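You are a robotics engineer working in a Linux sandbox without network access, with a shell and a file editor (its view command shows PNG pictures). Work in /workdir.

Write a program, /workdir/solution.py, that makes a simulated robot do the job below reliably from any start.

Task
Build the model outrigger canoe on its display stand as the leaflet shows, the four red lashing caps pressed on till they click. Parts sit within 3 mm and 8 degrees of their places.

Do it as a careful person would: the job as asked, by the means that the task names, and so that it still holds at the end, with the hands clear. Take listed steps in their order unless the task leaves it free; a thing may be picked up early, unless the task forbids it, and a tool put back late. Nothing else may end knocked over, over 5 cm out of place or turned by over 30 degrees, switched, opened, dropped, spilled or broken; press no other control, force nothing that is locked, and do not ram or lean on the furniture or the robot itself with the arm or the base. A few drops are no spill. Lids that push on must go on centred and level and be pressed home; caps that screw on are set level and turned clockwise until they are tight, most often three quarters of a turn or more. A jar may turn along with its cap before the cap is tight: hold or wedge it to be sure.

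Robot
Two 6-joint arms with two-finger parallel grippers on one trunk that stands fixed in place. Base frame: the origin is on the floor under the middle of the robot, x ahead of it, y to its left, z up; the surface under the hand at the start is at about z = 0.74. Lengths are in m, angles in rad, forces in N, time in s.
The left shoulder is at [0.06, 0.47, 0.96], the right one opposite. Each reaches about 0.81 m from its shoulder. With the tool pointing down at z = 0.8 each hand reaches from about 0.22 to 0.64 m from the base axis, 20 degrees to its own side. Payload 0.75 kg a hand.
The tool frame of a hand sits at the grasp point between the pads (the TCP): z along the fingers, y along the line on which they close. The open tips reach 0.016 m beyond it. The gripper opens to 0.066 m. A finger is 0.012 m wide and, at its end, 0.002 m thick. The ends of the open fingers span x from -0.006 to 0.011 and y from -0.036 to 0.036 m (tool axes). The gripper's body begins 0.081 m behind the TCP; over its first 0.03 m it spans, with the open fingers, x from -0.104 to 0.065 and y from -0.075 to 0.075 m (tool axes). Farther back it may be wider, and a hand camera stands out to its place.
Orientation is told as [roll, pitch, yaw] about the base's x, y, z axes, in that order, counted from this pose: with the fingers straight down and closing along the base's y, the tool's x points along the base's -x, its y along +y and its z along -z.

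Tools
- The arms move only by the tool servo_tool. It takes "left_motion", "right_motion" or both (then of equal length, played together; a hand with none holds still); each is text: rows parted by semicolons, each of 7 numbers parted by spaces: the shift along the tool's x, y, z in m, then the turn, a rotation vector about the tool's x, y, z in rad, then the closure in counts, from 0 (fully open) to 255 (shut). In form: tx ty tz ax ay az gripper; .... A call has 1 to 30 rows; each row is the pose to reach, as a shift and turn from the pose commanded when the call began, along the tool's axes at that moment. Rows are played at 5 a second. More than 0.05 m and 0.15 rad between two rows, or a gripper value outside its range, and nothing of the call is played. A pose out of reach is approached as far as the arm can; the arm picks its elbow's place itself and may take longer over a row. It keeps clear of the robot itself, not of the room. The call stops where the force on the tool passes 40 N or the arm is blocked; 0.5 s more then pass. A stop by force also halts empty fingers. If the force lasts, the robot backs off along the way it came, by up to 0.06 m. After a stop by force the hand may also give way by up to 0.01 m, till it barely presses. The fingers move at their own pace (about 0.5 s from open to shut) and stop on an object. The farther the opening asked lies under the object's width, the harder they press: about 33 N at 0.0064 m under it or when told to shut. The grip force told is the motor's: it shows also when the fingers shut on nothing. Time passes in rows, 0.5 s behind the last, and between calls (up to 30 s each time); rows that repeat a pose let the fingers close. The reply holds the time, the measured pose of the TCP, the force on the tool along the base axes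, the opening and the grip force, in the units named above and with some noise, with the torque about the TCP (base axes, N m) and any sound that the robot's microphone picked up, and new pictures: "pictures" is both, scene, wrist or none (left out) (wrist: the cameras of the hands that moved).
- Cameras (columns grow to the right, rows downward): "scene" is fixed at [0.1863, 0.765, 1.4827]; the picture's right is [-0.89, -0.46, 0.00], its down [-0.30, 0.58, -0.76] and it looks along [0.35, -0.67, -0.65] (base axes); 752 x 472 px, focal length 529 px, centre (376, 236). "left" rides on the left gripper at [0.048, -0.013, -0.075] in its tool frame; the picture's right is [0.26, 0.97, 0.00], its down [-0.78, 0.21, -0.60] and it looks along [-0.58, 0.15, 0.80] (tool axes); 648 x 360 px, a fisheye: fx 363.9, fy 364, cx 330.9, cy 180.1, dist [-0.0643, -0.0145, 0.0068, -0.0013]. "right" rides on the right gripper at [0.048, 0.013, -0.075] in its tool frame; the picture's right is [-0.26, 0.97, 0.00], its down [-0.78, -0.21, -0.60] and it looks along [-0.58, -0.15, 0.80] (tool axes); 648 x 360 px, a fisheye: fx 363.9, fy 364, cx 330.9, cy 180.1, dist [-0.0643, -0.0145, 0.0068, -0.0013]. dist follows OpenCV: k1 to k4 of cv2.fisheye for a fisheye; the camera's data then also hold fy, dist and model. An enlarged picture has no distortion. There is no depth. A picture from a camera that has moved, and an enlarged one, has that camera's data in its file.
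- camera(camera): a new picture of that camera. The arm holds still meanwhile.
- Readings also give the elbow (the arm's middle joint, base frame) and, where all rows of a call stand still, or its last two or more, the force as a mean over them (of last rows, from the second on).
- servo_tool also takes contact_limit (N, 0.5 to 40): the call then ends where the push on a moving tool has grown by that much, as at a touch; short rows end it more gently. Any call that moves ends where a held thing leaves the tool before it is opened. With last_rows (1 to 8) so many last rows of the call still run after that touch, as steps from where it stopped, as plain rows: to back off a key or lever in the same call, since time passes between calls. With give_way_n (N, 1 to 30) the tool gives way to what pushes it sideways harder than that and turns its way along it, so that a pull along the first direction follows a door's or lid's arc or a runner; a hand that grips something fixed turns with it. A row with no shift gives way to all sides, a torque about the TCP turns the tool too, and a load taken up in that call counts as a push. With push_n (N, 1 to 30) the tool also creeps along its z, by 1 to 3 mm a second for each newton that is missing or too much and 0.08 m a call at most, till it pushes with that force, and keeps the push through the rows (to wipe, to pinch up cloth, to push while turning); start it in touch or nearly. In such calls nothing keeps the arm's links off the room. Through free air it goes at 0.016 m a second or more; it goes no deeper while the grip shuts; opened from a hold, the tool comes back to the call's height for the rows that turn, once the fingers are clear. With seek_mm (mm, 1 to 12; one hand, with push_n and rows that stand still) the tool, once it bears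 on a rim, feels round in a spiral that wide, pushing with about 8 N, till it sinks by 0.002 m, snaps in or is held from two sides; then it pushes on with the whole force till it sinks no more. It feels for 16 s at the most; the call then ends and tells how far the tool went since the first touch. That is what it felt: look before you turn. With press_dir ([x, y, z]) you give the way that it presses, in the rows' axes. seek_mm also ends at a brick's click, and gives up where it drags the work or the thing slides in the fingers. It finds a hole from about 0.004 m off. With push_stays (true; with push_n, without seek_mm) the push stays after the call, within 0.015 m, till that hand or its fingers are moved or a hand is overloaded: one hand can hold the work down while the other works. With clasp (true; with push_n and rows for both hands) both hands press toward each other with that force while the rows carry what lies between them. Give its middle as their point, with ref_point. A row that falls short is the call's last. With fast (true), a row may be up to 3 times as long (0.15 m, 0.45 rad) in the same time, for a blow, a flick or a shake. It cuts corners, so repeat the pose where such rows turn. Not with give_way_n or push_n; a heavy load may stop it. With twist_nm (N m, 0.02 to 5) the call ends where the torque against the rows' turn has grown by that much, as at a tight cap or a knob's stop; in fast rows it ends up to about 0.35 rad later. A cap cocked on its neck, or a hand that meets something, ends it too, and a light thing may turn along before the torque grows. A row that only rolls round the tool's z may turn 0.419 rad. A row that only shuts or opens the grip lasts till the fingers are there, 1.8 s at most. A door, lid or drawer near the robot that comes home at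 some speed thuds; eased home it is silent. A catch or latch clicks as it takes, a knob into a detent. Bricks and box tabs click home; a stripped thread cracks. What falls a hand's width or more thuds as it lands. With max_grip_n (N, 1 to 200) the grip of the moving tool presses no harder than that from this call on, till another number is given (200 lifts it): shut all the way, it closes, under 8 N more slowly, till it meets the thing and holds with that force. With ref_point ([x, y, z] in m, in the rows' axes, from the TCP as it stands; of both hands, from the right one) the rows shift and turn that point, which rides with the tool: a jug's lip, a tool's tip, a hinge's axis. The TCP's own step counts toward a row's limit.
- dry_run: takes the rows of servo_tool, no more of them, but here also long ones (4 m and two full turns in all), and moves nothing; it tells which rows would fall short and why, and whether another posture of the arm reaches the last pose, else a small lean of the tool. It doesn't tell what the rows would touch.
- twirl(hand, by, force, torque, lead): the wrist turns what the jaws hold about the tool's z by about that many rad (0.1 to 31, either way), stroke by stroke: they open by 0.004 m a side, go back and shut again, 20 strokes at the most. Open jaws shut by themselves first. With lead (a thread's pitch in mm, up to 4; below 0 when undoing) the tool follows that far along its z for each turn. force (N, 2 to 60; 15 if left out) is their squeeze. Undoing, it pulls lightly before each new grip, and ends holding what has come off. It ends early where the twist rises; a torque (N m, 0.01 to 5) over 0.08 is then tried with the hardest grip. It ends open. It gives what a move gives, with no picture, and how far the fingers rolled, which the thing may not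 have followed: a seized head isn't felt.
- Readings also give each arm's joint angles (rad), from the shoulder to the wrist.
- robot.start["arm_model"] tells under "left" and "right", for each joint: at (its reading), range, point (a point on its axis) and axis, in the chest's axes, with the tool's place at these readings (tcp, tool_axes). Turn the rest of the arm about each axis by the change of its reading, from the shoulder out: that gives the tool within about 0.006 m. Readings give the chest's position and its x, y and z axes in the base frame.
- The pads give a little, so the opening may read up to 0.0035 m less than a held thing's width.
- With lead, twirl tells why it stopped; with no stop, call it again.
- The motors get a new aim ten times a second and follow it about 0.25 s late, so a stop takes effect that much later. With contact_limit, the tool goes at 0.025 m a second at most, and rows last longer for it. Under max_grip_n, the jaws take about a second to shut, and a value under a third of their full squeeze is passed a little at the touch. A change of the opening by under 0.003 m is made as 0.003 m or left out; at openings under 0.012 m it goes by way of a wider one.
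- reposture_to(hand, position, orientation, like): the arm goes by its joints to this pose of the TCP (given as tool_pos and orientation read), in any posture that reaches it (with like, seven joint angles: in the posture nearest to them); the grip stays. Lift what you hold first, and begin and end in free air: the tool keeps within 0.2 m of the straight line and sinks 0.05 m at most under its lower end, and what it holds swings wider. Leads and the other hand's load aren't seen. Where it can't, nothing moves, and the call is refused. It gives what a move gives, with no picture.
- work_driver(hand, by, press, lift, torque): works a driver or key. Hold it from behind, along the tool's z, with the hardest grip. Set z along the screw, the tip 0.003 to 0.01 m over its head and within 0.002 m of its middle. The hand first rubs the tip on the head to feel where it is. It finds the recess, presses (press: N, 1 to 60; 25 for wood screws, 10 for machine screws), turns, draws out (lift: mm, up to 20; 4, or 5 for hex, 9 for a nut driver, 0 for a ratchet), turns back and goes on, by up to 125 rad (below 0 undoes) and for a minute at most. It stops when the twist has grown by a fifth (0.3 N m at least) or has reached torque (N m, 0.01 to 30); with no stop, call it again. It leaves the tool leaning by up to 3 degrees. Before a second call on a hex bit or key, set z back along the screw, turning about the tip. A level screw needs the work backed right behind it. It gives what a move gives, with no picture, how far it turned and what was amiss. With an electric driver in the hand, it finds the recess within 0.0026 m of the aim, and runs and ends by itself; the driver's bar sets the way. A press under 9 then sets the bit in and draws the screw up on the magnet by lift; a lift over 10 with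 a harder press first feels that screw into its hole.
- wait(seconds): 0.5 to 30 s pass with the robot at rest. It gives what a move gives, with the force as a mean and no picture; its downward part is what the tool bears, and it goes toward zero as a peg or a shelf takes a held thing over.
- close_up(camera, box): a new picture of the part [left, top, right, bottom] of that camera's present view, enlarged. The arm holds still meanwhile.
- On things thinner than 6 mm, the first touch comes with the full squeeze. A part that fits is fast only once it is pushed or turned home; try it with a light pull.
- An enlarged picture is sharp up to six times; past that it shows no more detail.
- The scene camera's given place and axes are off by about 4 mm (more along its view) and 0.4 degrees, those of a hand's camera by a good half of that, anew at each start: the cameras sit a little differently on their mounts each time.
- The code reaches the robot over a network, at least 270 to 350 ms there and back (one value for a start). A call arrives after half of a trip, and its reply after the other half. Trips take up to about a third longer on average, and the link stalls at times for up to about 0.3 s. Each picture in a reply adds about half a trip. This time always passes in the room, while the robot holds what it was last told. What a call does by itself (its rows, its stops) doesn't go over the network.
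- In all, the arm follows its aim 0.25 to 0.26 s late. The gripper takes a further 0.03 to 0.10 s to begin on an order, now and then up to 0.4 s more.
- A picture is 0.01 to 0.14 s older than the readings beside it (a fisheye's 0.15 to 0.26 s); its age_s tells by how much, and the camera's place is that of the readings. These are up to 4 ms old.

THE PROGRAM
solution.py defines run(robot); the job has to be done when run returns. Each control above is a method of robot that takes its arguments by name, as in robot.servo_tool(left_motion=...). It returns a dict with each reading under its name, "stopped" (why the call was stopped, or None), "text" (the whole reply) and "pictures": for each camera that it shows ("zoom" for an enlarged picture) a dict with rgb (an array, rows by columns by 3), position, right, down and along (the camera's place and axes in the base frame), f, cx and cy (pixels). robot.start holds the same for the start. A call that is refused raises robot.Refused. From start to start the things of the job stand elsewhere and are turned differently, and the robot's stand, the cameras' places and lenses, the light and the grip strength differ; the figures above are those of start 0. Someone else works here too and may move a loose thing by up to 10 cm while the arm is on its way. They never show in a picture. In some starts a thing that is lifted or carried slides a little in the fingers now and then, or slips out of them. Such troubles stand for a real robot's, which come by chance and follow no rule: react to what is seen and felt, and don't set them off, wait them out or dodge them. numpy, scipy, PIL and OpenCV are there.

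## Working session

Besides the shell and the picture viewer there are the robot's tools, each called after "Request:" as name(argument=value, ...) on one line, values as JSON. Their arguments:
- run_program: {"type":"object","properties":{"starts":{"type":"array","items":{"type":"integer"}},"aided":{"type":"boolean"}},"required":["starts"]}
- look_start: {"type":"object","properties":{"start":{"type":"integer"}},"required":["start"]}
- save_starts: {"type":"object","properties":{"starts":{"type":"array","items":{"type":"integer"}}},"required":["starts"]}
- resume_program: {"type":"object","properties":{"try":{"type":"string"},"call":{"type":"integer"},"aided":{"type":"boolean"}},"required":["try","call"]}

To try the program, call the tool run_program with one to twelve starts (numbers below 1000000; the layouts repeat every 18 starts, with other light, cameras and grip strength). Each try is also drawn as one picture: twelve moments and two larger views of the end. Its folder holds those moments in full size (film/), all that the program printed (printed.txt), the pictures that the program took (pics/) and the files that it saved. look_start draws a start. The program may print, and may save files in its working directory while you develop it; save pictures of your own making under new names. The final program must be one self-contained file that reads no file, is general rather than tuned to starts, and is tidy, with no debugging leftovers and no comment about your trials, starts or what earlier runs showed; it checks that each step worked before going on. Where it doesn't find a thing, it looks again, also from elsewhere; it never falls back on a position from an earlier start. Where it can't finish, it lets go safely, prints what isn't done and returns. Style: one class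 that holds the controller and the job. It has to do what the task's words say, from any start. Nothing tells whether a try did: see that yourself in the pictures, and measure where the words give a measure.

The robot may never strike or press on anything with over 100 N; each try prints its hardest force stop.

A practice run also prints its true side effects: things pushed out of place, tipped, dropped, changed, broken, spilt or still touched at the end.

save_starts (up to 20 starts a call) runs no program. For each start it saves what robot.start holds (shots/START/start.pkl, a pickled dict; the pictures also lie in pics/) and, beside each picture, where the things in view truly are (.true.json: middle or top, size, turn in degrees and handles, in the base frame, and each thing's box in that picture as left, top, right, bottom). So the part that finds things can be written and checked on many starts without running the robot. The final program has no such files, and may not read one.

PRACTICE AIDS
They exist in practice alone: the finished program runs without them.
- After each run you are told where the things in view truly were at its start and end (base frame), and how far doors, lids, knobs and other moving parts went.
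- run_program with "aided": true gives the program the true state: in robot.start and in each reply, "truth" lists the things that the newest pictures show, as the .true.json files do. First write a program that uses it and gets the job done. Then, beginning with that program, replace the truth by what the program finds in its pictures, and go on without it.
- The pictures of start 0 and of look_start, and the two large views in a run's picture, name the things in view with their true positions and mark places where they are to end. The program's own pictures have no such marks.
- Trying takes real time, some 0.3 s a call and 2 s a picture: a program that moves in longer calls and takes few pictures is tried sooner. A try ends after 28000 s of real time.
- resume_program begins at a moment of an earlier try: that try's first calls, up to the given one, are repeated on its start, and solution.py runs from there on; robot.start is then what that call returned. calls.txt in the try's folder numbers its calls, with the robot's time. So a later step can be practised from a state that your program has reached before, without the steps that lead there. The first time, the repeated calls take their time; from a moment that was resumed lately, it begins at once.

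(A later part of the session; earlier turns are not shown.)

Request:
run_program(starts=[33,38,21,41,24,34,35,27])

```text
start 33: the program ran to its end; ended at 2214 s after 1221 calls; force stops 0; side effects: none; picture: runs/039_start33/film.png
truly, at the start (base frame, m): canoe display stand middle [0.511, -0.008, 0.758], turned -91.0 degrees; canoe hull middle [0.303, -0.005, 0.769], turned 98.0 degrees; outrigger float middle [0.386, 0.0, 0.769], turned -90.0 degrees; outrigger boom middle [0.51, -0.221, 0.749], turned -88.0 degrees; outrigger boom middle [0.384, -0.52, 0.749], turned -92.0 degrees; canoe seat middle [0.653, -0.223, 0.751], turned 81.0 degrees; canoe seat middle [0.315, -0.338, 0.751], turned 176.0 degrees; canoe seat middle [0.309, -0.272, 0.751], turned 40.0 degrees; bamboo platform middle [0.579, -0.491, 0.749], turned -127.0 degrees; tiki figure middle [0.397, 0.438, 0.764], turned 91.0 degrees; little drum middle [0.676, 0.353, 0.755], turned 53.0 degrees; carved prow middle [0.655, 0.081, 0.746], turned -145.0 degrees; tall stern post middle [0.46, 0.412, 0.791], turned -90.0 degrees; paddle middle [0.385, 0.4, 0.799], turned -90.0 degrees; paddle middle [0.385, 0.32, 0.799], turned -90.0 degrees; large beige sail middle [0.56, 0.393, 0.873], turned -90.0 degrees
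truly, at the end (base frame, m): canoe display stand middle [0.392, 0.015, 0.758], turned -87.0 degrees; canoe hull middle [0.446, 0.017, 0.791], turned 93.0 degrees; outrigger float middle [0.33, 0.012, 0.791], turned -87.0 degrees; outrigger boom middle [0.384, 0.099, 0.811], turned 93.0 degrees; outrigger boom middle [0.392, -0.071, 0.811], turned -87.0 degrees; canoe seat middle [0.444, 0.064, 0.799], turned -87.0 degrees; canoe seat middle [0.446, 0.018, 0.799], turned 93.0 degrees; canoe seat middle [0.448, -0.028, 0.799], turned -87.0 degrees; bamboo platform middle [0.388, 0.014, 0.821], turned -87.0 degrees; tiki figure middle [0.386, 0.05, 0.845], turned -84.0 degrees; little drum middle [0.39, -0.022, 0.836], turned -24.0 degrees; carved prow middle [0.656, 0.08, 0.746], turned -145.0 degrees; tall stern post middle [0.455, -0.175, 0.833], turned -87.0 degrees; paddle middle [0.394, -0.11, 0.809], turned 93.0 degrees; paddle middle [0.38, 0.146, 0.809], turned -87.0 degrees; large beige sail middle [0.448, 0.098, 0.915], turned -87.0 degrees
the prow has been drawn nearer
no way to take the prow
no way to take the prow
Not done: prow
not done [15] cpu 235 real 2769 ['267492']

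start 38: the program ran to its end; ended at 2141 s after 1179 calls; force stops 3, the hardest at 40 N; side effects: none; picture: runs/039_start38/film.png
truly, at the start (base frame, m): canoe display stand middle [0.568, 0.05, 0.758], turned -90.0 degrees; canoe hull middle [0.359, 0.063, 0.769], turned 91.0 degrees; outrigger float middle [0.431, 0.082, 0.769], turned -90.0 degrees; outrigger boom middle [0.575, -0.213, 0.749], turned -83.0 degrees; outrigger boom middle [0.559, -0.259, 0.749], turned -94.0 degrees; canoe seat middle [0.693, -0.2, 0.751], turned -146.0 degrees; canoe seat middle [0.385, -0.295, 0.751], turned 6.0 degrees; canoe seat middle [0.577, -0.156, 0.751], turned 123.0 degrees; bamboo platform middle [0.519, -0.486, 0.749], turned 25.0 degrees; tiki figure middle [0.596, 0.23, 0.764], turned -164.0 degrees; little drum middle [0.684, 0.31, 0.755], turned -43.0 degrees; carved prow middle [0.336, 0.328, 0.746], turned -85.0 degrees; tall stern post middle [0.51, 0.462, 0.791], turned -90.0 degrees; paddle middle [0.435, 0.45, 0.799], turned -90.0 degrees; paddle middle [0.435, 0.37, 0.799], turned -90.0 degrees; large beige sail middle [0.61, 0.443, 0.873], turned -90.0 degrees
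truly, at the end (base frame, m): canoe display stand middle [0.385, 0.04, 0.758], turned -92.0 degrees; canoe hull middle [0.44, 0.039, 0.791], turned -91.0 degrees; outrigger float middle [0.324, 0.042, 0.792], turned -91.0 degrees; outrigger boom middle [0.384, 0.125, 0.811], turned 89.0 degrees; outrigger boom middle [0.381, -0.044, 0.812], turned -92.0 degrees; canoe seat middle [0.441, 0.084, 0.799], turned -91.0 degrees; canoe seat middle [0.44, -0.007, 0.799], turned -91.0 degrees; canoe seat middle [0.441, 0.039, 0.799], turned 89.0 degrees; bamboo platform middle [0.383, 0.04, 0.821], turned -91.0 degrees; tiki figure middle [0.384, 0.076, 0.845], turned -90.0 degrees; little drum middle [0.382, 0.004, 0.836], turned -152.0 degrees; carved prow middle [0.443, 0.245, 0.809], turned -91.0 degrees; tall stern post middle [0.438, -0.154, 0.833], turned -91.0 degrees; paddle middle [0.386, 0.166, 0.809], turned 88.0 degrees; paddle middle [0.376, -0.088, 0.809], turned -92.0 degrees; large beige sail middle [0.442, 0.119, 0.915], turned -91.0 degrees
The canoe is built.
not done [] cpu 192 real 2830 ['269520']

start 21: the program ran to its end; ended at 7182 s after 3419 calls; force stops 0; side effects: none; picture: runs/039_start21/film.png
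truly, at the start (base frame, m): canoe display stand middle [0.577, 0.11, 0.758], turned -98.0 degrees; canoe hull middle [0.368, 0.1, 0.769], turned -90.0 degrees; outrigger float middle [0.432, 0.1, 0.769], turned -86.0 degrees; outrigger boom middle [0.534, -0.158, 0.749], turned -98.0 degrees; outrigger boom middle [0.657, -0.235, 0.749], turned -84.0 degrees; canoe seat middle [0.38, -0.253, 0.751], turned -76.0 degrees; canoe seat middle [0.396, -0.439, 0.751], turned 6.0 degrees; canoe seat middle [0.682, -0.152, 0.751], turned 67.0 degrees; bamboo platform middle [0.614, -0.37, 0.753], turned 33.0 degrees; tiki figure middle [0.38, 0.562, 0.764], turned -90.0 degrees; little drum middle [0.305, 0.268, 0.755], turned 92.0 degrees; carved prow middle [0.551, 0.402, 0.746], turned -114.0 degrees; tall stern post middle [0.51, 0.512, 0.791], turned -90.0 degrees; paddle middle [0.435, 0.5, 0.799], turned -90.0 degrees; paddle middle [0.435, 0.42, 0.799], turned -90.0 degrees; large beige sail middle [0.61, 0.493, 0.873], turned -90.0 degrees
truly, at the end (base frame, m): canoe display stand middle [0.386, 0.033, 0.758], turned -87.0 degrees; canoe hull middle [0.439, 0.036, 0.791], turned -88.0 degrees; outrigger float middle [0.324, 0.03, 0.791], turned -88.0 degrees; outrigger boom middle [0.385, -0.052, 0.811], turned -87.0 degrees; outrigger boom middle [0.378, 0.118, 0.811], turned 93.0 degrees; canoe seat middle [0.439, 0.036, 0.799], turned 92.0 degrees; canoe seat middle [0.44, -0.01, 0.799], turned -88.0 degrees; canoe seat middle [0.437, 0.082, 0.799], turned -88.0 degrees; bamboo platform middle [0.381, 0.034, 0.821], turned 92.0 degrees; tiki figure middle [0.379, 0.07, 0.845], turned -87.0 degrees; little drum middle [0.382, -0.002, 0.836], turned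 -101.0 degrees; carved prow middle [0.431, 0.242, 0.809], turned -88.0 degrees; tall stern post middle [0.447, -0.156, 0.833], turned -88.0 degrees; paddle middle [0.374, 0.161, 0.809], turned 92.0 degrees; paddle middle [0.387, -0.095, 0.809], turned -87.0 degrees; large beige sail middle [0.435, 0.116, 0.915], turned -88.0 degrees
found no small_sail
found no small_sail
The canoe is built.
not done [] cpu 951 real 7550 ['282576']

start 41: the program ran to its end; ended at 606 s after 321 calls; force stops 0; side effects: none; picture: runs/039_start41/film.png
truly, at the start (base frame, m): canoe display stand middle [0.665, 0.178, 0.758], turned -5.0 degrees; canoe hull middle [0.369, 0.139, 0.769], turned -93.0 degrees; outrigger float middle [0.446, 0.17, 0.769], turned -92.0 degrees; outrigger boom middle [0.66, -0.055, 0.749], turned 72.0 degrees; outrigger boom middle [0.606, -0.234, 0.749], turned -99.0 degrees; canoe seat middle [0.558, -0.147, 0.751], turned 113.0 degrees; canoe seat middle [0.401, -0.169, 0.751], turned 63.0 degrees; canoe seat middle [0.517, -0.368, 0.751], turned -121.0 degrees; bamboo platform middle [0.598, -0.302, 0.756], turned 1.0 degrees; tiki figure middle [0.479, 0.386, 0.764], turned -34.0 degrees; little drum middle [0.346, 0.466, 0.755], turned 163.0 degrees; carved prow middle [0.671, 0.48, 0.746], turned -141.0 degrees; tall stern post middle [0.51, 0.512, 0.791], turned -90.0 degrees; paddle middle [0.435, 0.5, 0.799], turned -90.0 degrees; paddle middle [0.435, 0.42, 0.799], turned -90.0 degrees; large beige sail middle [0.61, 0.493, 0.873], turned -90.0 degrees
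truly, at the end (base frame, m): canoe display stand middle [0.685, 0.162, 0.758], turned -38.0 degrees; canoe hull middle [0.369, 0.139, 0.769], turned -93.0 degrees; outrigger float middle [0.647, 0.114, 0.792], turned -38.0 degrees; outrigger boom middle [0.442, 0.232, 0.749], turned -173.0 degrees; outrigger boom middle [0.483, -0.133, 0.749], turned -132.0 degrees; canoe seat middle [0.397, -0.373, 0.751], turned -102.0 degrees; canoe seat middle [0.401, -0.169, 0.751], turned 63.0 degrees; canoe seat middle [0.517, -0.368, 0.751], turned -121.0 degrees; bamboo platform middle [0.598, -0.302, 0.756], turned 1.0 degrees; tiki figure middle [0.479, 0.386, 0.764], turned -34.0 degrees; little drum middle [0.346, 0.466, 0.755], turned 163.0 degrees; carved prow middle [0.671, 0.48, 0.746], turned -141.0 degrees; tall stern post middle [0.51, 0.512, 0.791], turned -90.0 degrees; paddle middle [0.435, 0.5, 0.799], turned -90.0 degrees; paddle middle [0.435, 0.42, 0.799], turned -90.0 degrees; large beige sail middle [0.61, 0.493, 0.873], turned -90.0 degrees
no place to put the boom down
FAILED ValueError('min() iterable argument is empty')
Not done: hull, seat, seat, seat, boom, boom, cap, cap, cap, cap, platform, tiki, drum, prow, stern, paddle, paddle, large_sail, small_sail, click of a cap, click of a cap, click of a cap, click of a cap
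not done [2, 3, 4, 5, 6, 7, 8, 9, 10, 11, 12, 13, 14, 15, 16, 17, 18, 19, 20] cpu 79 real 841 ['302776']

start 24: the program ran to its end; ended at 2223 s after 1284 calls; force stops 0; side effects: none; picture: runs/039_start24/film.png
truly, at the start (base frame, m): canoe display stand middle [0.491, 0.002, 0.758], turned -89.0 degrees; canoe hull middle [0.278, -0.104, 0.769], turned -91.0 degrees; outrigger float middle [0.34, 0.006, 0.769], turned -92.0 degrees; outrigger boom middle [0.438, -0.253, 0.749], turned 92.0 degrees; outrigger boom middle [0.551, -0.314, 0.749], turned -71.0 degrees; canoe seat middle [0.407, -0.204, 0.751], turned 64.0 degrees; canoe seat middle [0.308, -0.369, 0.751], turned -78.0 degrees; canoe seat middle [0.309, -0.438, 0.751], turned 90.0 degrees; bamboo platform middle [0.557, -0.461, 0.754], turned -93.0 degrees; tiki figure middle [0.431, 0.226, 0.764], turned -106.0 degrees; little drum middle [0.56, 0.305, 0.755], turned -178.0 degrees; carved prow middle [0.396, 0.52, 0.746], turned 170.0 degrees; tall stern post middle [0.41, 0.412, 0.791], turned -90.0 degrees; paddle middle [0.335, 0.4, 0.799], turned -90.0 degrees; paddle middle [0.335, 0.32, 0.799], turned -90.0 degrees; large beige sail middle [0.51, 0.393, 0.873], turned -90.0 degrees
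truly, at the end (base frame, m): canoe display stand middle [0.391, -0.004, 0.758], turned -88.0 degrees; canoe hull middle [0.445, -0.002, 0.791], turned 92.0 degrees; outrigger float middle [0.329, -0.007, 0.791], turned -88.0 degrees; outrigger boom middle [0.384, 0.081, 0.811], turned -88.0 degrees; outrigger boom middle [0.39, -0.089, 0.811], turned -88.0 degrees; canoe seat middle [0.446, -0.048, 0.799], turned -88.0 degrees; canoe seat middle [0.445, -0.002, 0.799], turned 92.0 degrees; canoe seat middle [0.444, 0.044, 0.799], turned 93.0 degrees; bamboo platform middle [0.388, -0.004, 0.821], turned -88.0 degrees; tiki figure middle [0.387, 0.032, 0.845], turned -94.0 degrees; little drum middle [0.39, -0.04, 0.836], turned 92.0 degrees; carved prow middle [0.438, 0.204, 0.809], turned -88.0 degrees; tall stern post middle [0.451, -0.194, 0.833], turned -88.0 degrees; paddle middle [0.38, 0.127, 0.809], turned 92.0 degrees; paddle middle [0.392, -0.13, 0.809], turned -87.0 degrees; large beige sail middle [0.442, 0.078, 0.915], turned -88.0 degrees
no way to take the cap
no way to take the cap
no way to take the cap
Not done: cap, click of a cap, click of a cap
not done [9] cpu 284 real 3056 ['295612']

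start 34: the program ran to its end; ended at 1766 s after 1045 calls; force stops 0; side effects: none; picture: runs/039_start34/film.png
truly, at the start (base frame, m): canoe display stand middle [0.514, -0.078, 0.758], turned -92.0 degrees; canoe hull middle [0.294, -0.11, 0.769], turned -91.0 degrees; outrigger float middle [0.36, -0.031, 0.769], turned -88.0 degrees; outrigger boom middle [0.427, -0.369, 0.749], turned 90.0 degrees; outrigger boom middle [0.523, -0.596, 0.749], turned 102.0 degrees; canoe seat middle [0.35, -0.469, 0.751], turned -93.0 degrees; canoe seat middle [0.565, -0.326, 0.751], turned -77.0 degrees; canoe seat middle [0.361, -0.26, 0.751], turned -18.0 degrees; bamboo platform middle [0.562, -0.502, 0.756], turned 1.0 degrees; tiki figure middle [0.302, 0.176, 0.764], turned 142.0 degrees; little drum middle [0.498, 0.346, 0.755], turned 58.0 degrees; carved prow middle [0.671, -0.157, 0.746], turned 87.0 degrees; tall stern post middle [0.46, 0.312, 0.791], turned -90.0 degrees; paddle middle [0.385, 0.3, 0.799], turned -90.0 degrees; paddle middle [0.385, 0.22, 0.799], turned -90.0 degrees; large beige sail middle [0.56, 0.293, 0.873], turned -90.0 degrees
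truly, at the end (base frame, m): canoe display stand middle [0.392, -0.026, 0.758], turned -88.0 degrees; canoe hull middle [0.446, -0.024, 0.791], turned 91.0 degrees; outrigger float middle [0.33, -0.028, 0.791], turned -88.0 degrees; outrigger boom middle [0.39, -0.111, 0.811], turned 92.0 degrees; outrigger boom middle [0.386, 0.059, 0.811], turned 92.0 degrees; canoe seat middle [0.447, -0.07, 0.799], turned -89.0 degrees; canoe seat middle [0.446, -0.024, 0.799], turned -89.0 degrees; canoe seat middle [0.445, 0.022, 0.799], turned -88.0 degrees; bamboo platform middle [0.389, -0.027, 0.821], turned -88.0 degrees; tiki figure middle [0.388, 0.009, 0.845], turned -88.0 degrees; little drum middle [0.39, -0.063, 0.836], turned 150.0 degrees; carved prow middle [0.441, 0.182, 0.809], turned -89.0 degrees; tall stern post middle [0.451, -0.216, 0.833], turned -89.0 degrees; paddle middle [0.382, 0.101, 0.809], turned -88.0 degrees; paddle middle [0.391, -0.158, 0.809], turned -87.0 degrees; large beige sail middle [0.444, 0.056, 0.915], turned -89.0 degrees
The canoe is built.
not done [] cpu 180 real 2386 ['303668']

start 35: the program ran to its end; ended at 1978 s after 1131 calls; force stops 0; side effects: none; picture: runs/039_start35/film.png
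truly, at the start (base frame, m): canoe display stand middle [0.536, 0.084, 0.758], turned -95.0 degrees; canoe hull middle [0.312, 0.164, 0.769], turned -94.0 degrees; outrigger float middle [0.397, 0.128, 0.769], turned -91.0 degrees; outrigger boom middle [0.556, -0.21, 0.749], turned -83.0 degrees; outrigger boom middle [0.638, -0.336, 0.749], turned 47.0 degrees; canoe seat middle [0.628, -0.117, 0.751], turned -170.0 degrees; canoe seat middle [0.374, -0.229, 0.751], turned -59.0 degrees; canoe seat middle [0.396, -0.428, 0.751], turned 171.0 degrees; bamboo platform middle [0.508, -0.436, 0.751], turned 81.0 degrees; little drum middle [0.507, 0.282, 0.755], turned -80.0 degrees; carved prow middle [0.293, 0.427, 0.746], turned -124.0 degrees; tall stern post middle [0.46, 0.462, 0.791], turned -90.0 degrees; paddle middle [0.385, 0.45, 0.799], turned -90.0 degrees; paddle middle [0.385, 0.37, 0.799], turned -90.0 degrees; large beige sail middle [0.56, 0.443, 0.873], turned -90.0 degrees; small red sail middle [0.56, 0.326, 0.844], turned -90.0 degrees
truly, at the end (base frame, m): canoe display stand middle [0.386, 0.031, 0.758], turned -92.0 degrees; canoe hull middle [0.44, 0.029, 0.791], turned 87.0 degrees; outrigger float middle [0.325, 0.034, 0.791], turned 87.0 degrees; outrigger boom middle [0.377, -0.053, 0.811], turned -93.0 degrees; outrigger boom middle [0.387, 0.117, 0.811], turned -92.0 degrees; canoe seat middle [0.443, 0.075, 0.799], turned -93.0 degrees; canoe seat middle [0.437, -0.017, 0.799], turned 87.0 degrees; canoe seat middle [0.44, 0.029, 0.799], turned 87.0 degrees; bamboo platform middle [0.382, 0.033, 0.821], turned -93.0 degrees; tiki figure middle [0.384, 0.068, 0.845], turned -92.0 degrees; little drum middle [0.379, -0.003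, 0.836], turned 100.0 degrees; carved prow middle [0.452, 0.235, 0.809], turned -93.0 degrees; tall stern post middle [0.428, -0.163, 0.833], turned -93.0 degrees; paddle middle [0.375, -0.096, 0.809], turned -92.0 degrees; paddle middle [0.383, 0.162, 0.809], turned -92.0 degrees; large beige sail middle [0.445, 0.109, 0.915], turned -93.0 degrees
The canoe is built.
not done [] cpu 219 real 2643 ['266596']

start 27: the program ran to its end; ended at 5325 s after 3956 calls; force stops 1, the hardest at 40 N; side effects: none; picture: runs/039_start27/film.png
truly, at the start (base frame, m): canoe display stand middle [0.633, 0.111, 0.758], turned -96.0 degrees; canoe hull middle [0.413, 0.052, 0.769], turned -90.0 degrees; outrigger float middle [0.475, 0.074, 0.769], turned -86.0 degrees; outrigger boom middle [0.674, -0.139, 0.749], turned -123.0 degrees; outrigger boom middle [0.566, -0.241, 0.749], turned 73.0 degrees; canoe seat middle [0.546, -0.096, 0.751], turned -88.0 degrees; canoe seat middle [0.552, -0.168, 0.751], turned 102.0 degrees; canoe seat middle [0.527, -0.364, 0.751], turned 102.0 degrees; bamboo platform middle [0.666, -0.415, 0.754], turned -124.0 degrees; tiki figure middle [0.606, 0.417, 0.764], turned -107.0 degrees; little drum middle [0.435, 0.518, 0.755], turned 29.0 degrees; carved prow middle [0.424, 0.334, 0.746], turned 166.0 degrees; tall stern post middle [0.56, 0.462, 0.791], turned -90.0 degrees; paddle middle [0.485, 0.45, 0.799], turned -90.0 degrees; paddle middle [0.485, 0.37, 0.799], turned -90.0 degrees; large beige sail middle [0.66, 0.443, 0.873], turned -90.0 degrees
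truly, at the end (base frame, m): canoe display stand middle [0.456, 0.013, 0.758], turned -91.0 degrees; canoe hull middle [0.51, 0.012, 0.791], turned -89.0 degrees; outrigger float middle [0.394, 0.013, 0.791], turned -90.0 degrees; outrigger boom middle [0.452, 0.098, 0.811], turned 90.0 degrees; outrigger boom middle [0.453, -0.073, 0.811], turned -90.0 degrees; canoe seat middle [0.512, -0.033, 0.799], turned -89.0 degrees; canoe seat middle [0.51, 0.058, 0.799], turned 91.0 degrees; canoe seat middle [0.511, 0.012, 0.799], turned 91.0 degrees; bamboo platform middle [0.452, 0.013, 0.821], turned -89.0 degrees; tiki figure middle [0.452, 0.049, 0.845], turned -91.0 degrees; little drum middle [0.453, -0.022, 0.836], turned 51.0 degrees; carved prow middle [0.507, 0.218, 0.809], turned -89.0 degrees; tall stern post middle [0.514, -0.18, 0.833], turned -89.0 degrees; paddle middle [0.455, 0.14, 0.809], turned -92.0 degrees; paddle middle [0.449, -0.115, 0.809], turned -91.0 degrees; large beige sail middle [0.509, 0.092, 0.915], turned -89.0 degrees
the small_sail did not go in
the small_sail did not go in
the small_sail did not go in
Not done: small_sail
not done [20] cpu 785 real 9204 ['292176']
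```

```bash
cd /workdir/runs; for d in 039*; do echo "== $d"; grep -E "SETBACK|ASTRAY|rake" $d/log.txt | sed 's/SETBACK //' | cut -c1-95 | awk '{k=$0; sub(/^\[[0-9]+ [0-9]+s\]/,"",k); if(k!=p) print; p=k}' | head -14; done; grep -A12 Traceback 039_start41/log.txt | tail -9 | cut -c1-170
```

```text
== 039_start21
[106 171s] the stand is not where it was
[816 1460s] the left hand was stopped: stopped in row 5 (left hand): the held thing left the to
[923 1708s] found no small_sail
[3301 6976s] rake small_sail left [-0.   -0.07  0.  ] [ 0.45  -0.296 -0.842]
[3307 6993s] the small_sail has been drawn nearer
== 039_start24
[519 928s] the cap has left its place
[540 984s] no way to take the cap
== 039_start27
[155 272s] no way to take the boom to its place
[627 1150s] the cap did not go in
[907 1652s] the right hand slid off its cap
[1038 1880s] the right hand was stopped: stopped in row 6 (right hand): the held thing left the
[1732 2934s] the small_sail did not go in
[2958 4210s] ASTRAY right [-0.006  0.002 -0.016]
[3064 4322s] the small_sail did not go in
== 039_start33
[686 1231s] rake prow left [-0.03   0.017  0.   ] [ 0.618 -0.297 -0.728]
[692 1254s] the prow has been drawn nearer
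[697 1266s] rake prow left [-0.03   0.017  0.   ] [ 0.554 -0.313 -0.771]
[703 1289s] the prow has been drawn nearer
[710 1304s] rake prow left [-0.03   0.017  0.   ] [ 0.63  -0.242 -0.738]
[716 1325s] the prow has been drawn nearer
[723 1337s] rake prow left [-0.03   0.017  0.   ] [ 0.491 -0.393 -0.777]
[729 1358s] the prow has been drawn nearer
[738 1379s] rake prow left [-0.03   0.017  0.   ] [ 0.47  -0.476 -0.744]
[744 1400s] the prow has been drawn nearer
[751 1412s] rake prow left [-0.061 -0.035  0.   ] [ 0.44  -0.479 -0.76 ]
[758 1433s] the prow has been drawn nearer
[765 1446s] rake prow left [-0.017  0.03   0.   ] [ 0.602 -0.299 -0.74 ]
[771 1466s] the prow has been drawn nearer
== 039_start34
[360 614s] the cap is not where it was
== 039_start35
== 039_start38
[136 256s] the right hand was stopped: stopped in row 5 (right hand): the force on the tool pas
[150 289s] ASTRAY right [0.006 0.001 0.019]
[152 292s] ASTRAY right [0.007 0.001 0.019]
[154 295s] ASTRAY right [0.007 0.002 0.019]
[160 305s] the fingers did not close on the stand
[176 344s] the right hand was stopped: stopped in row 5 (right hand): the force on the tool pas
== 039_start41
[108 206s] the stand is not where it was dragged
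[165 315s] no place to put the boom down
  File "/workdir/src/job.py", line 217, in build
    self.carry_on()
    ~~~~~~~~~~~~~^^
  File "/workdir/src/job.py", line 235, in carry_on
    self.try_to(self.clear_way, tries=3)
    ~~~~~~~~~~~^^^^^^^^^^^^^^^^^^^^^^^^^
  File "/workdir/src/job.py", line 185, in try_to
    self.persist(action, *arguments, tries=tries)
    ~~~~~~~~~~~~^^^^^^^^^^^^^^^^^^^^^^^^^^^^^^^^^
```

```bash
cd /workdir; ls; wc -l src/*.py
```

```text
dev
pics
runs
shots
solution.py
src
start0
v
    73 src/body.py
   482 src/core.py
   335 src/fit.py
   127 src/forms.py
   157 src/geo.py
   554 src/hands.py
   258 src/job.py
   116 src/kit.py
   219 src/seek.py
   141 src/shapes.py
   267 src/sight.py
  2729 total
```

```bash
cd /workdir; cat src/job.py; cat dev/exp6.py
```

```text
from fit import *


class Job(Fit):
    # -------------------------------------------------------------- bringing the stand within reach

    @staticmethod
    def stand_gaps(poses, points, with_hull):
        """For each pose of the stand, the gap between the points and its board, and the hull's place on it if asked."""
        points = points[np.unique((points[:, :2] / 0.006).round(), axis=0, return_index=True)[1], :2]
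        local = (points - poses[:, None, :2, 3]) @ poses[:, :2, :2]
        gaps = (np.abs(local) - TOPS["stand"][:2]).max(2)
        if with_hull:
            gaps = np.minimum(gaps, (np.abs(local - [0, 0.055]) - [0.205, 0.022]).max(2))
        return gaps.min(1, initial=1)

    def work_cost(self, poses, points):
        """How badly the stand would suit the work: it should lie across, near the front, between the arms and with room around it."""
        x, y = poses[:, :2, 3].T
        return (np.maximum(x - self.front, 4 * (self.front - x)) / 0.06 + (y / 0.09) ** 2 + np.arcsin(np.abs(poses[:, 0, 0]).clip(0, 1)) / 0.3
                + np.clip(1 - self.stand_gaps(poses, points, True) / 0.035, 0, 1.3))

    def best_drag(self, hands, without=()):
        """The best way for one of the hands to drag the stand, were these things gone."""
        stand = self.the("stand")
        W, grasps, solid = self.pose(stand), KINDS["stand"].grasps, self.cloud([stand, *without])
        riders = np.concatenate([solid, *[apply(self.pose(thing), thing.form.skin) for thing in self.things if thing.parent is stand]])
        across = (np.pi - heading(W)) % np.pi - np.pi / 2
        moves = itertools.product(np.linspace(0, self.front - W[0, 3], 13), (0, 0.02, -0.02, 0.05, -0.05, 0.08, -0.08, 0.12, -0.12, -0.16),
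                                  across * np.array([1, 0.7, 0.35, 0]))
        paths = np.array([[frame(rotation(Z * turn * share) @ W[:3, :3], W[:3, 3] + np.array([x, y, 0]) * share) for share in np.linspace(0, 1, 9)]
                          for x, y, turn in moves])
        points = solid[norm(solid[:, :2] - W[:2, 3] + [0.1, 0], axis=1) < 0.45]
        gaps = np.array([self.stand_gaps(paths[:, i], points, self.the("hull").parent is stand) for i in range(9)]).T
        costs = self.work_cost(paths[:, -1], points) + np.maximum(0, 0.5 - gaps[:, 2:].min(1) / 0.04)
        starts = {hand: self.stances("stand", W, hand, riders, 0.01)[0] for hand in hands}
        for i in np.argsort(costs):
            if (gaps[i] >= np.minimum(gaps[i, 0] - MM + 0.002 * np.arange(9), 0.007)).all():
                tools = paths[i, 2::3, None] @ np.array([grasp.T for grasp in grasps])
                options = [(cost, hand, j) for hand in hands for j, cost in enumerate(starts[hand] + self.awkwardness(hand, tools, WIDEST, 0.01).max(0))]
                for cost, hand, j in sorted(options)[:3]:
                    if np.isfinite(cost + sum(self.tightness(hand, T, grasps[j].width, solid) for T in tools[:, j])):
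                        return Record(cost=costs[i], path=paths[i], hand=hand, grasp=grasps[j], effort=cost)
        return Record(cost=np.inf, path=W[None], effort=0)

    def drag(self, path, hand, grasp):
        stand = self.the("stand")
        self.make_room(hand, path[::4] @ grasp.T)
        self.pick(stand, hand, grasp)
        self.play(hand, [self.solve(hand, shifted(W, Z * (self.pose(stand)[2, 3] - W[2, 3])) @ inverse(stand.T)) for W in path[1:]], 0.06, learn=False)
        pivot = frame(p=apply(self.tool(hand), PAD))
        self.release(hand, None)
        self.lay(stand, 3, 0.08, pivot)
        riders = [thing for thing in self.things if thing.parent is stand]
        for thing in riders:
            self.loosen(thing, 0.5, 0.005)
        self.peer(hand, apply(self.pose(stand), np.array([[0.06, 0, 0.04], [-0.06, 0, 0.04]])), (0.26, 0.36), across=[0.5 * X, 0.5 * Y])
        if not self.look(self.arms[hand].camera, [stand, *riders[:2]])[0] > FAIR:
            self.lose(stand, "the stand is not where it was dragged")

    def clear_way(self, without=()):
        """Parks the small parts that keep the stand from a good place."""
        for _ in range(4):
            loose = [thing for thing in self.loose() if thing.kind not in ("hull", "float") and self.pose(thing)[2, 3] < TABLE + 0.015
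                     and self.ground(self.pose(thing)[:3, 3]) == TABLE]
            best, hands = self.best_drag(HANDS, [*without, *loose]), self.free_hands()
            if not best.cost + 0.7 < self.best_drag(hands, without).cost:
                return
            clouds = [apply(self.pose(thing), thing.form.skin) for thing in loose]
            gaps = [min(self.stand_gaps(best.path, points, False).min(), self.stand_gaps(best.path[-1:], points, True)[0] - 0.012) for points in clouds]
            blocks = [thing for i in np.argsort(gaps) for thing in [loose[i]] if gaps[i] < 0.008 and np.isfinite(self.access(thing)[0])]
            if not blocks:
                return
            self.park(blocks[0], np.concatenate([apply(W, self.the("stand").form.skin[::4] * [1.55, 1.2, 1]) for W in best.path]))

    def bring_stand(self, good_enough=lambda: False):
        """Drags the stand toward the robot, as far as there is room or till it is good enough."""
        stand = self.the("stand")
        for _ in range(4):
            if good_enough():
                return
            now, best = self.work_cost(self.pose(stand)[None], self.cloud([stand]))[0], self.best_drag(self.free_hands())
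            self.note("drag %.2f -> %.2f" % (now, best.cost))
            if best.cost > now - 0.45:
                return
            self.drag(best.path, best.hand, best.grasp)

    def hold_up(self, step):
        """Takes the float or the hull out of the stand's way, with the hand that is not needed for dragging."""
        stand, thing, finish = self.the("stand"), step.thing, {}
        for hand in HANDS:
            best = self.best_drag([OTHER[hand]], [thing])
            here, stand.T = stand.T, best.path[-1]
            finish[hand] = np.minimum(self.finishing(step, thing)[hand], 3 + self.leverage(step)) + 2 * min(best.cost, 20) + 0.3 * best.effort
            stand.T = here
        self.retire(self.fetch(thing, finish, 0))

    def make_way(self, step):
        """Brings the cradles for the float or the hull within easy reach."""
        def cost():
            return min(costs.min() for costs in self.finishing(step, step.thing).values())

        if step.kind == "float":
            self.bring_stand(lambda: cost() < 1.5)
            if cost() > 2.2 and step.thing.parent is None:
                self.hold_up(step)
                self.bring_stand(lambda: cost() < 1)
        else:
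            if step.thing.parent is None:
                self.clear_way([step.thing])
                self.hold_up(step)
            self.bring_stand()

    # -------------------------------------------------------------- the job

    def choose(self, step):
        """Takes the loose part of the step's kind that is easiest to get at."""
        loose = [thing for thing in self.things if thing.kind == step.kind and thing.step is None]
        if not any(thing.found for thing in loose):
            self.find_again(loose[0])
        step.thing = min((thing for thing in loose if thing.found), key=lambda thing: self.access(thing)[0])
        step.thing.step = step

    def install(self, step):
        if step.thing is None:
            self.choose(step)
        thing, stand = step.thing, self.the("stand")
        for hand in set(HANDS) - set(self.free_hands(thing)):
            self.set_aside(hand)
        if not thing.found:
            self.find_again(thing)
        if step.kind in ("float", "hull") and thing.parent is not stand:
            self.make_way(step)
        if step.kind == "tiki" and thing.parent is None:
            self.face(thing, 3)
        if thing.parent is stand:
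            self.reconsider(step)
        if thing.parent is not stand or not self.in_place(step) and not self.carries(step):
            hand = self.fetch(thing, self.finishing(step, thing))
            self.present(step, hand)
            self.insert(step, hand)
            self.release(hand, stand)
            if not self.shows(step, hand):
                self.reconsider(step)
        if step.kind == "tiki":
            self.face(thing, 6)
        if not self.in_place(step):
            raise Setback("the %s does not sit right" % step.kind)
        step.done = True

    def carries(self, step):
        """Tells whether other parts have been put on a step's part."""
        return any(host is step and other.thing and other.thing.parent is self.the("stand") for other in self.steps for host in other.hosts)

    def recover(self):
        """After a setback: finds out what the hands still hold, and looks for what has been lost."""
        for hand, arm in self.arms.items():
            thing = arm.load
            if thing and self.opening(hand) < max(arm.held_at - 0.012, min(0.6 * MM, arm.held_at / 2)):
                arm.load = None
                self.forget(thing, fallen=True)
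                self.slide(hand, shifted(self.tool(hand), Z * 0.03))
            elif thing is self.the("stand"):
                self.release(hand, None)
                self.forget(thing)
        for thing in self.things:
            if not thing.found and (thing.seen_at is not None or thing.kind == "stand" and thing.step):
                self.find_again(thing)

    def persist(self, action, *arguments, tries=7):
        """Does something, recovering from its setbacks."""
        for attempt in range(tries):
            try:
                if attempt:
                    self.recover()
                return action(*arguments)
            except Setback as setback:
                self.note("SETBACK", setback)
                last = setback
        raise last

    def try_to(self, action, *arguments, tries):
        """The same for something that the rest of the job does not depend on."""
        try:
            self.persist(action, *arguments, tries=tries)
        except Setback as setback:
            print(setback)

    def review(self):
        """Looks the canoe over from several sides, and reopens the steps whose parts are not as they should be."""
        stand, rays, doubted = self.the("stand"), [], [step for step in self.steps[1:] if step.done]
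        for hand in 3 * HANDS:
            if not doubted:
                break
            self.retire(OTHER[hand])
            points = np.array([self.middle(step.thing) for step in doubted])
            size = norm(points - points.mean(0), axis=1).max()
            if self.peer(hand, points, (0.18 + 0.6 * size, 0.28 + 0.6 * size), across=rays):
                camera = self.arms[hand].camera
                rays.append(0.7 * unit(points.mean(0) - self.pose(camera)[:3, 3]))
                self.loosen(stand, [1, 1, 0.1], [0.001, 0.001, 0.004])
                self.look(camera, [stand, self.the("hull"), self.the("float")])
                for step in [step for step in doubted if unit(apply(inverse(self.pose(camera)), self.middle(step.thing))) @ unit([0, -0.15, 1]) > 0.8]:
                    self.loosen(step.thing, 0.5, 0.012 if len(step.points) == 1 else 0.004, self.pose(step.thing))
                    score = self.look(camera, [step.thing, step.hosts[0].thing])[0]
                    self.note("review", step.kind, round(score, 2), self.rel(step))
                    if score > FAIR and self.in_place(step):
                        doubted = [other for other in doubted if other is not step]
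        for step in doubted:
            step.done = False

    def build(self):
        self.persist(self.survey)
        stand, first = self.the("stand"), self.steps[0]
        stand.step, first.thing, first.done = first, stand, True
        self.snap("step0")
        self.carry_on()

    def press_caps(self):
        caps = [step for step in self.steps if step.kind == "cap" and step.done]
        for host in self.steps[2], self.steps[1]:
            pair = [cap for cap in caps if cap.hosts[0] is host]
            clicks = min(len(caps), self.clicks + sum(not cap.clicked for cap in pair))
            if len(pair) == 2 and clicks > self.clicks:
                self.try_to(self.press, pair, clicks, tries=4)

    def carry_on(self):
        stand = self.the("stand")
        for _ in range(3):
            for i, step in enumerate(self.steps):
                if not step.done and all(host.thing and host.thing.parent is stand or host.done for host in step.hosts):
                    self.note("-----", i, step.kind)
                    self.try_to(self.install, step, tries=3 if step.thing and step.thing.parent is stand else 8)
                    if step.kind == "hull" and self.work_cost(self.pose(stand)[None], self.cloud([stand]))[0] > 0.5:
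                        self.try_to(self.clear_way, tries=3)
                        self.try_to(self.bring_stand, tries=3)
                    if step.kind == "cap":
                        self.press_caps()
                    self.snap("step%d" % i)
            self.try_to(self.review, tries=3)
            if all(step.done for step in self.steps):
                return

    def let_down(self, hand):
        """Lowers what a hand holds till it bears on something, and lets go of it there."""
        with contextlib.suppress(Setback):
            self.slide(hand, self.grounded(hand, self.tool(hand)), learn=False, contact_limit=8)
        self.release(hand, None)

    def finish(self):
        """Puts down what the hands still hold, takes them clear and tells what is left to do."""
        for hand, arm in self.arms.items():
            for action in (self.set_aside, self.set_aside, self.let_down, self.retire, self.retire):
                if arm.load or action == self.retire:
                    with contextlib.suppress(Setback):
                        action(hand)
        undone = [step.kind for step in self.steps if not step.done] + ["click of a cap"] * max(0, 4 - self.clicks)
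        print("Not done: " + ", ".join(undone) if undone else "The canoe is built.")
from devkit import *
from job import *
import traceback
class Exp(Dev,Job):
    def note(b,*a): b.say(*a)
    def overview(b,*a):
        v=super().overview(*a); cv2.imwrite('o/w%04d.jpg'%b.robot.n,bright(v.rgb)[...,::-1],[1,88]); return v
    def survey(b):
        super().survey(); pickle.dump([(t.kind,b.pose(t),t.found) for t in b.things],open('layout.pkl','wb')); b.say('MISSING',[t.kind for t in b.things if not t.found])
def run(robot):
    if robot.start['t']<1: b=Exp(Tap(robot)); b.begin(); go=b.build
    else: b=resume(Exp,robot,*open('/workdir/dev/resume.txt').read().split()); go=b.carry_on
    try: go()
    except Exception as e: b.say(traceback.format_exc()); print('FAILED',repr(e))
    try: b.finish()
    except Exception as e: b.say(traceback.format_exc())
```

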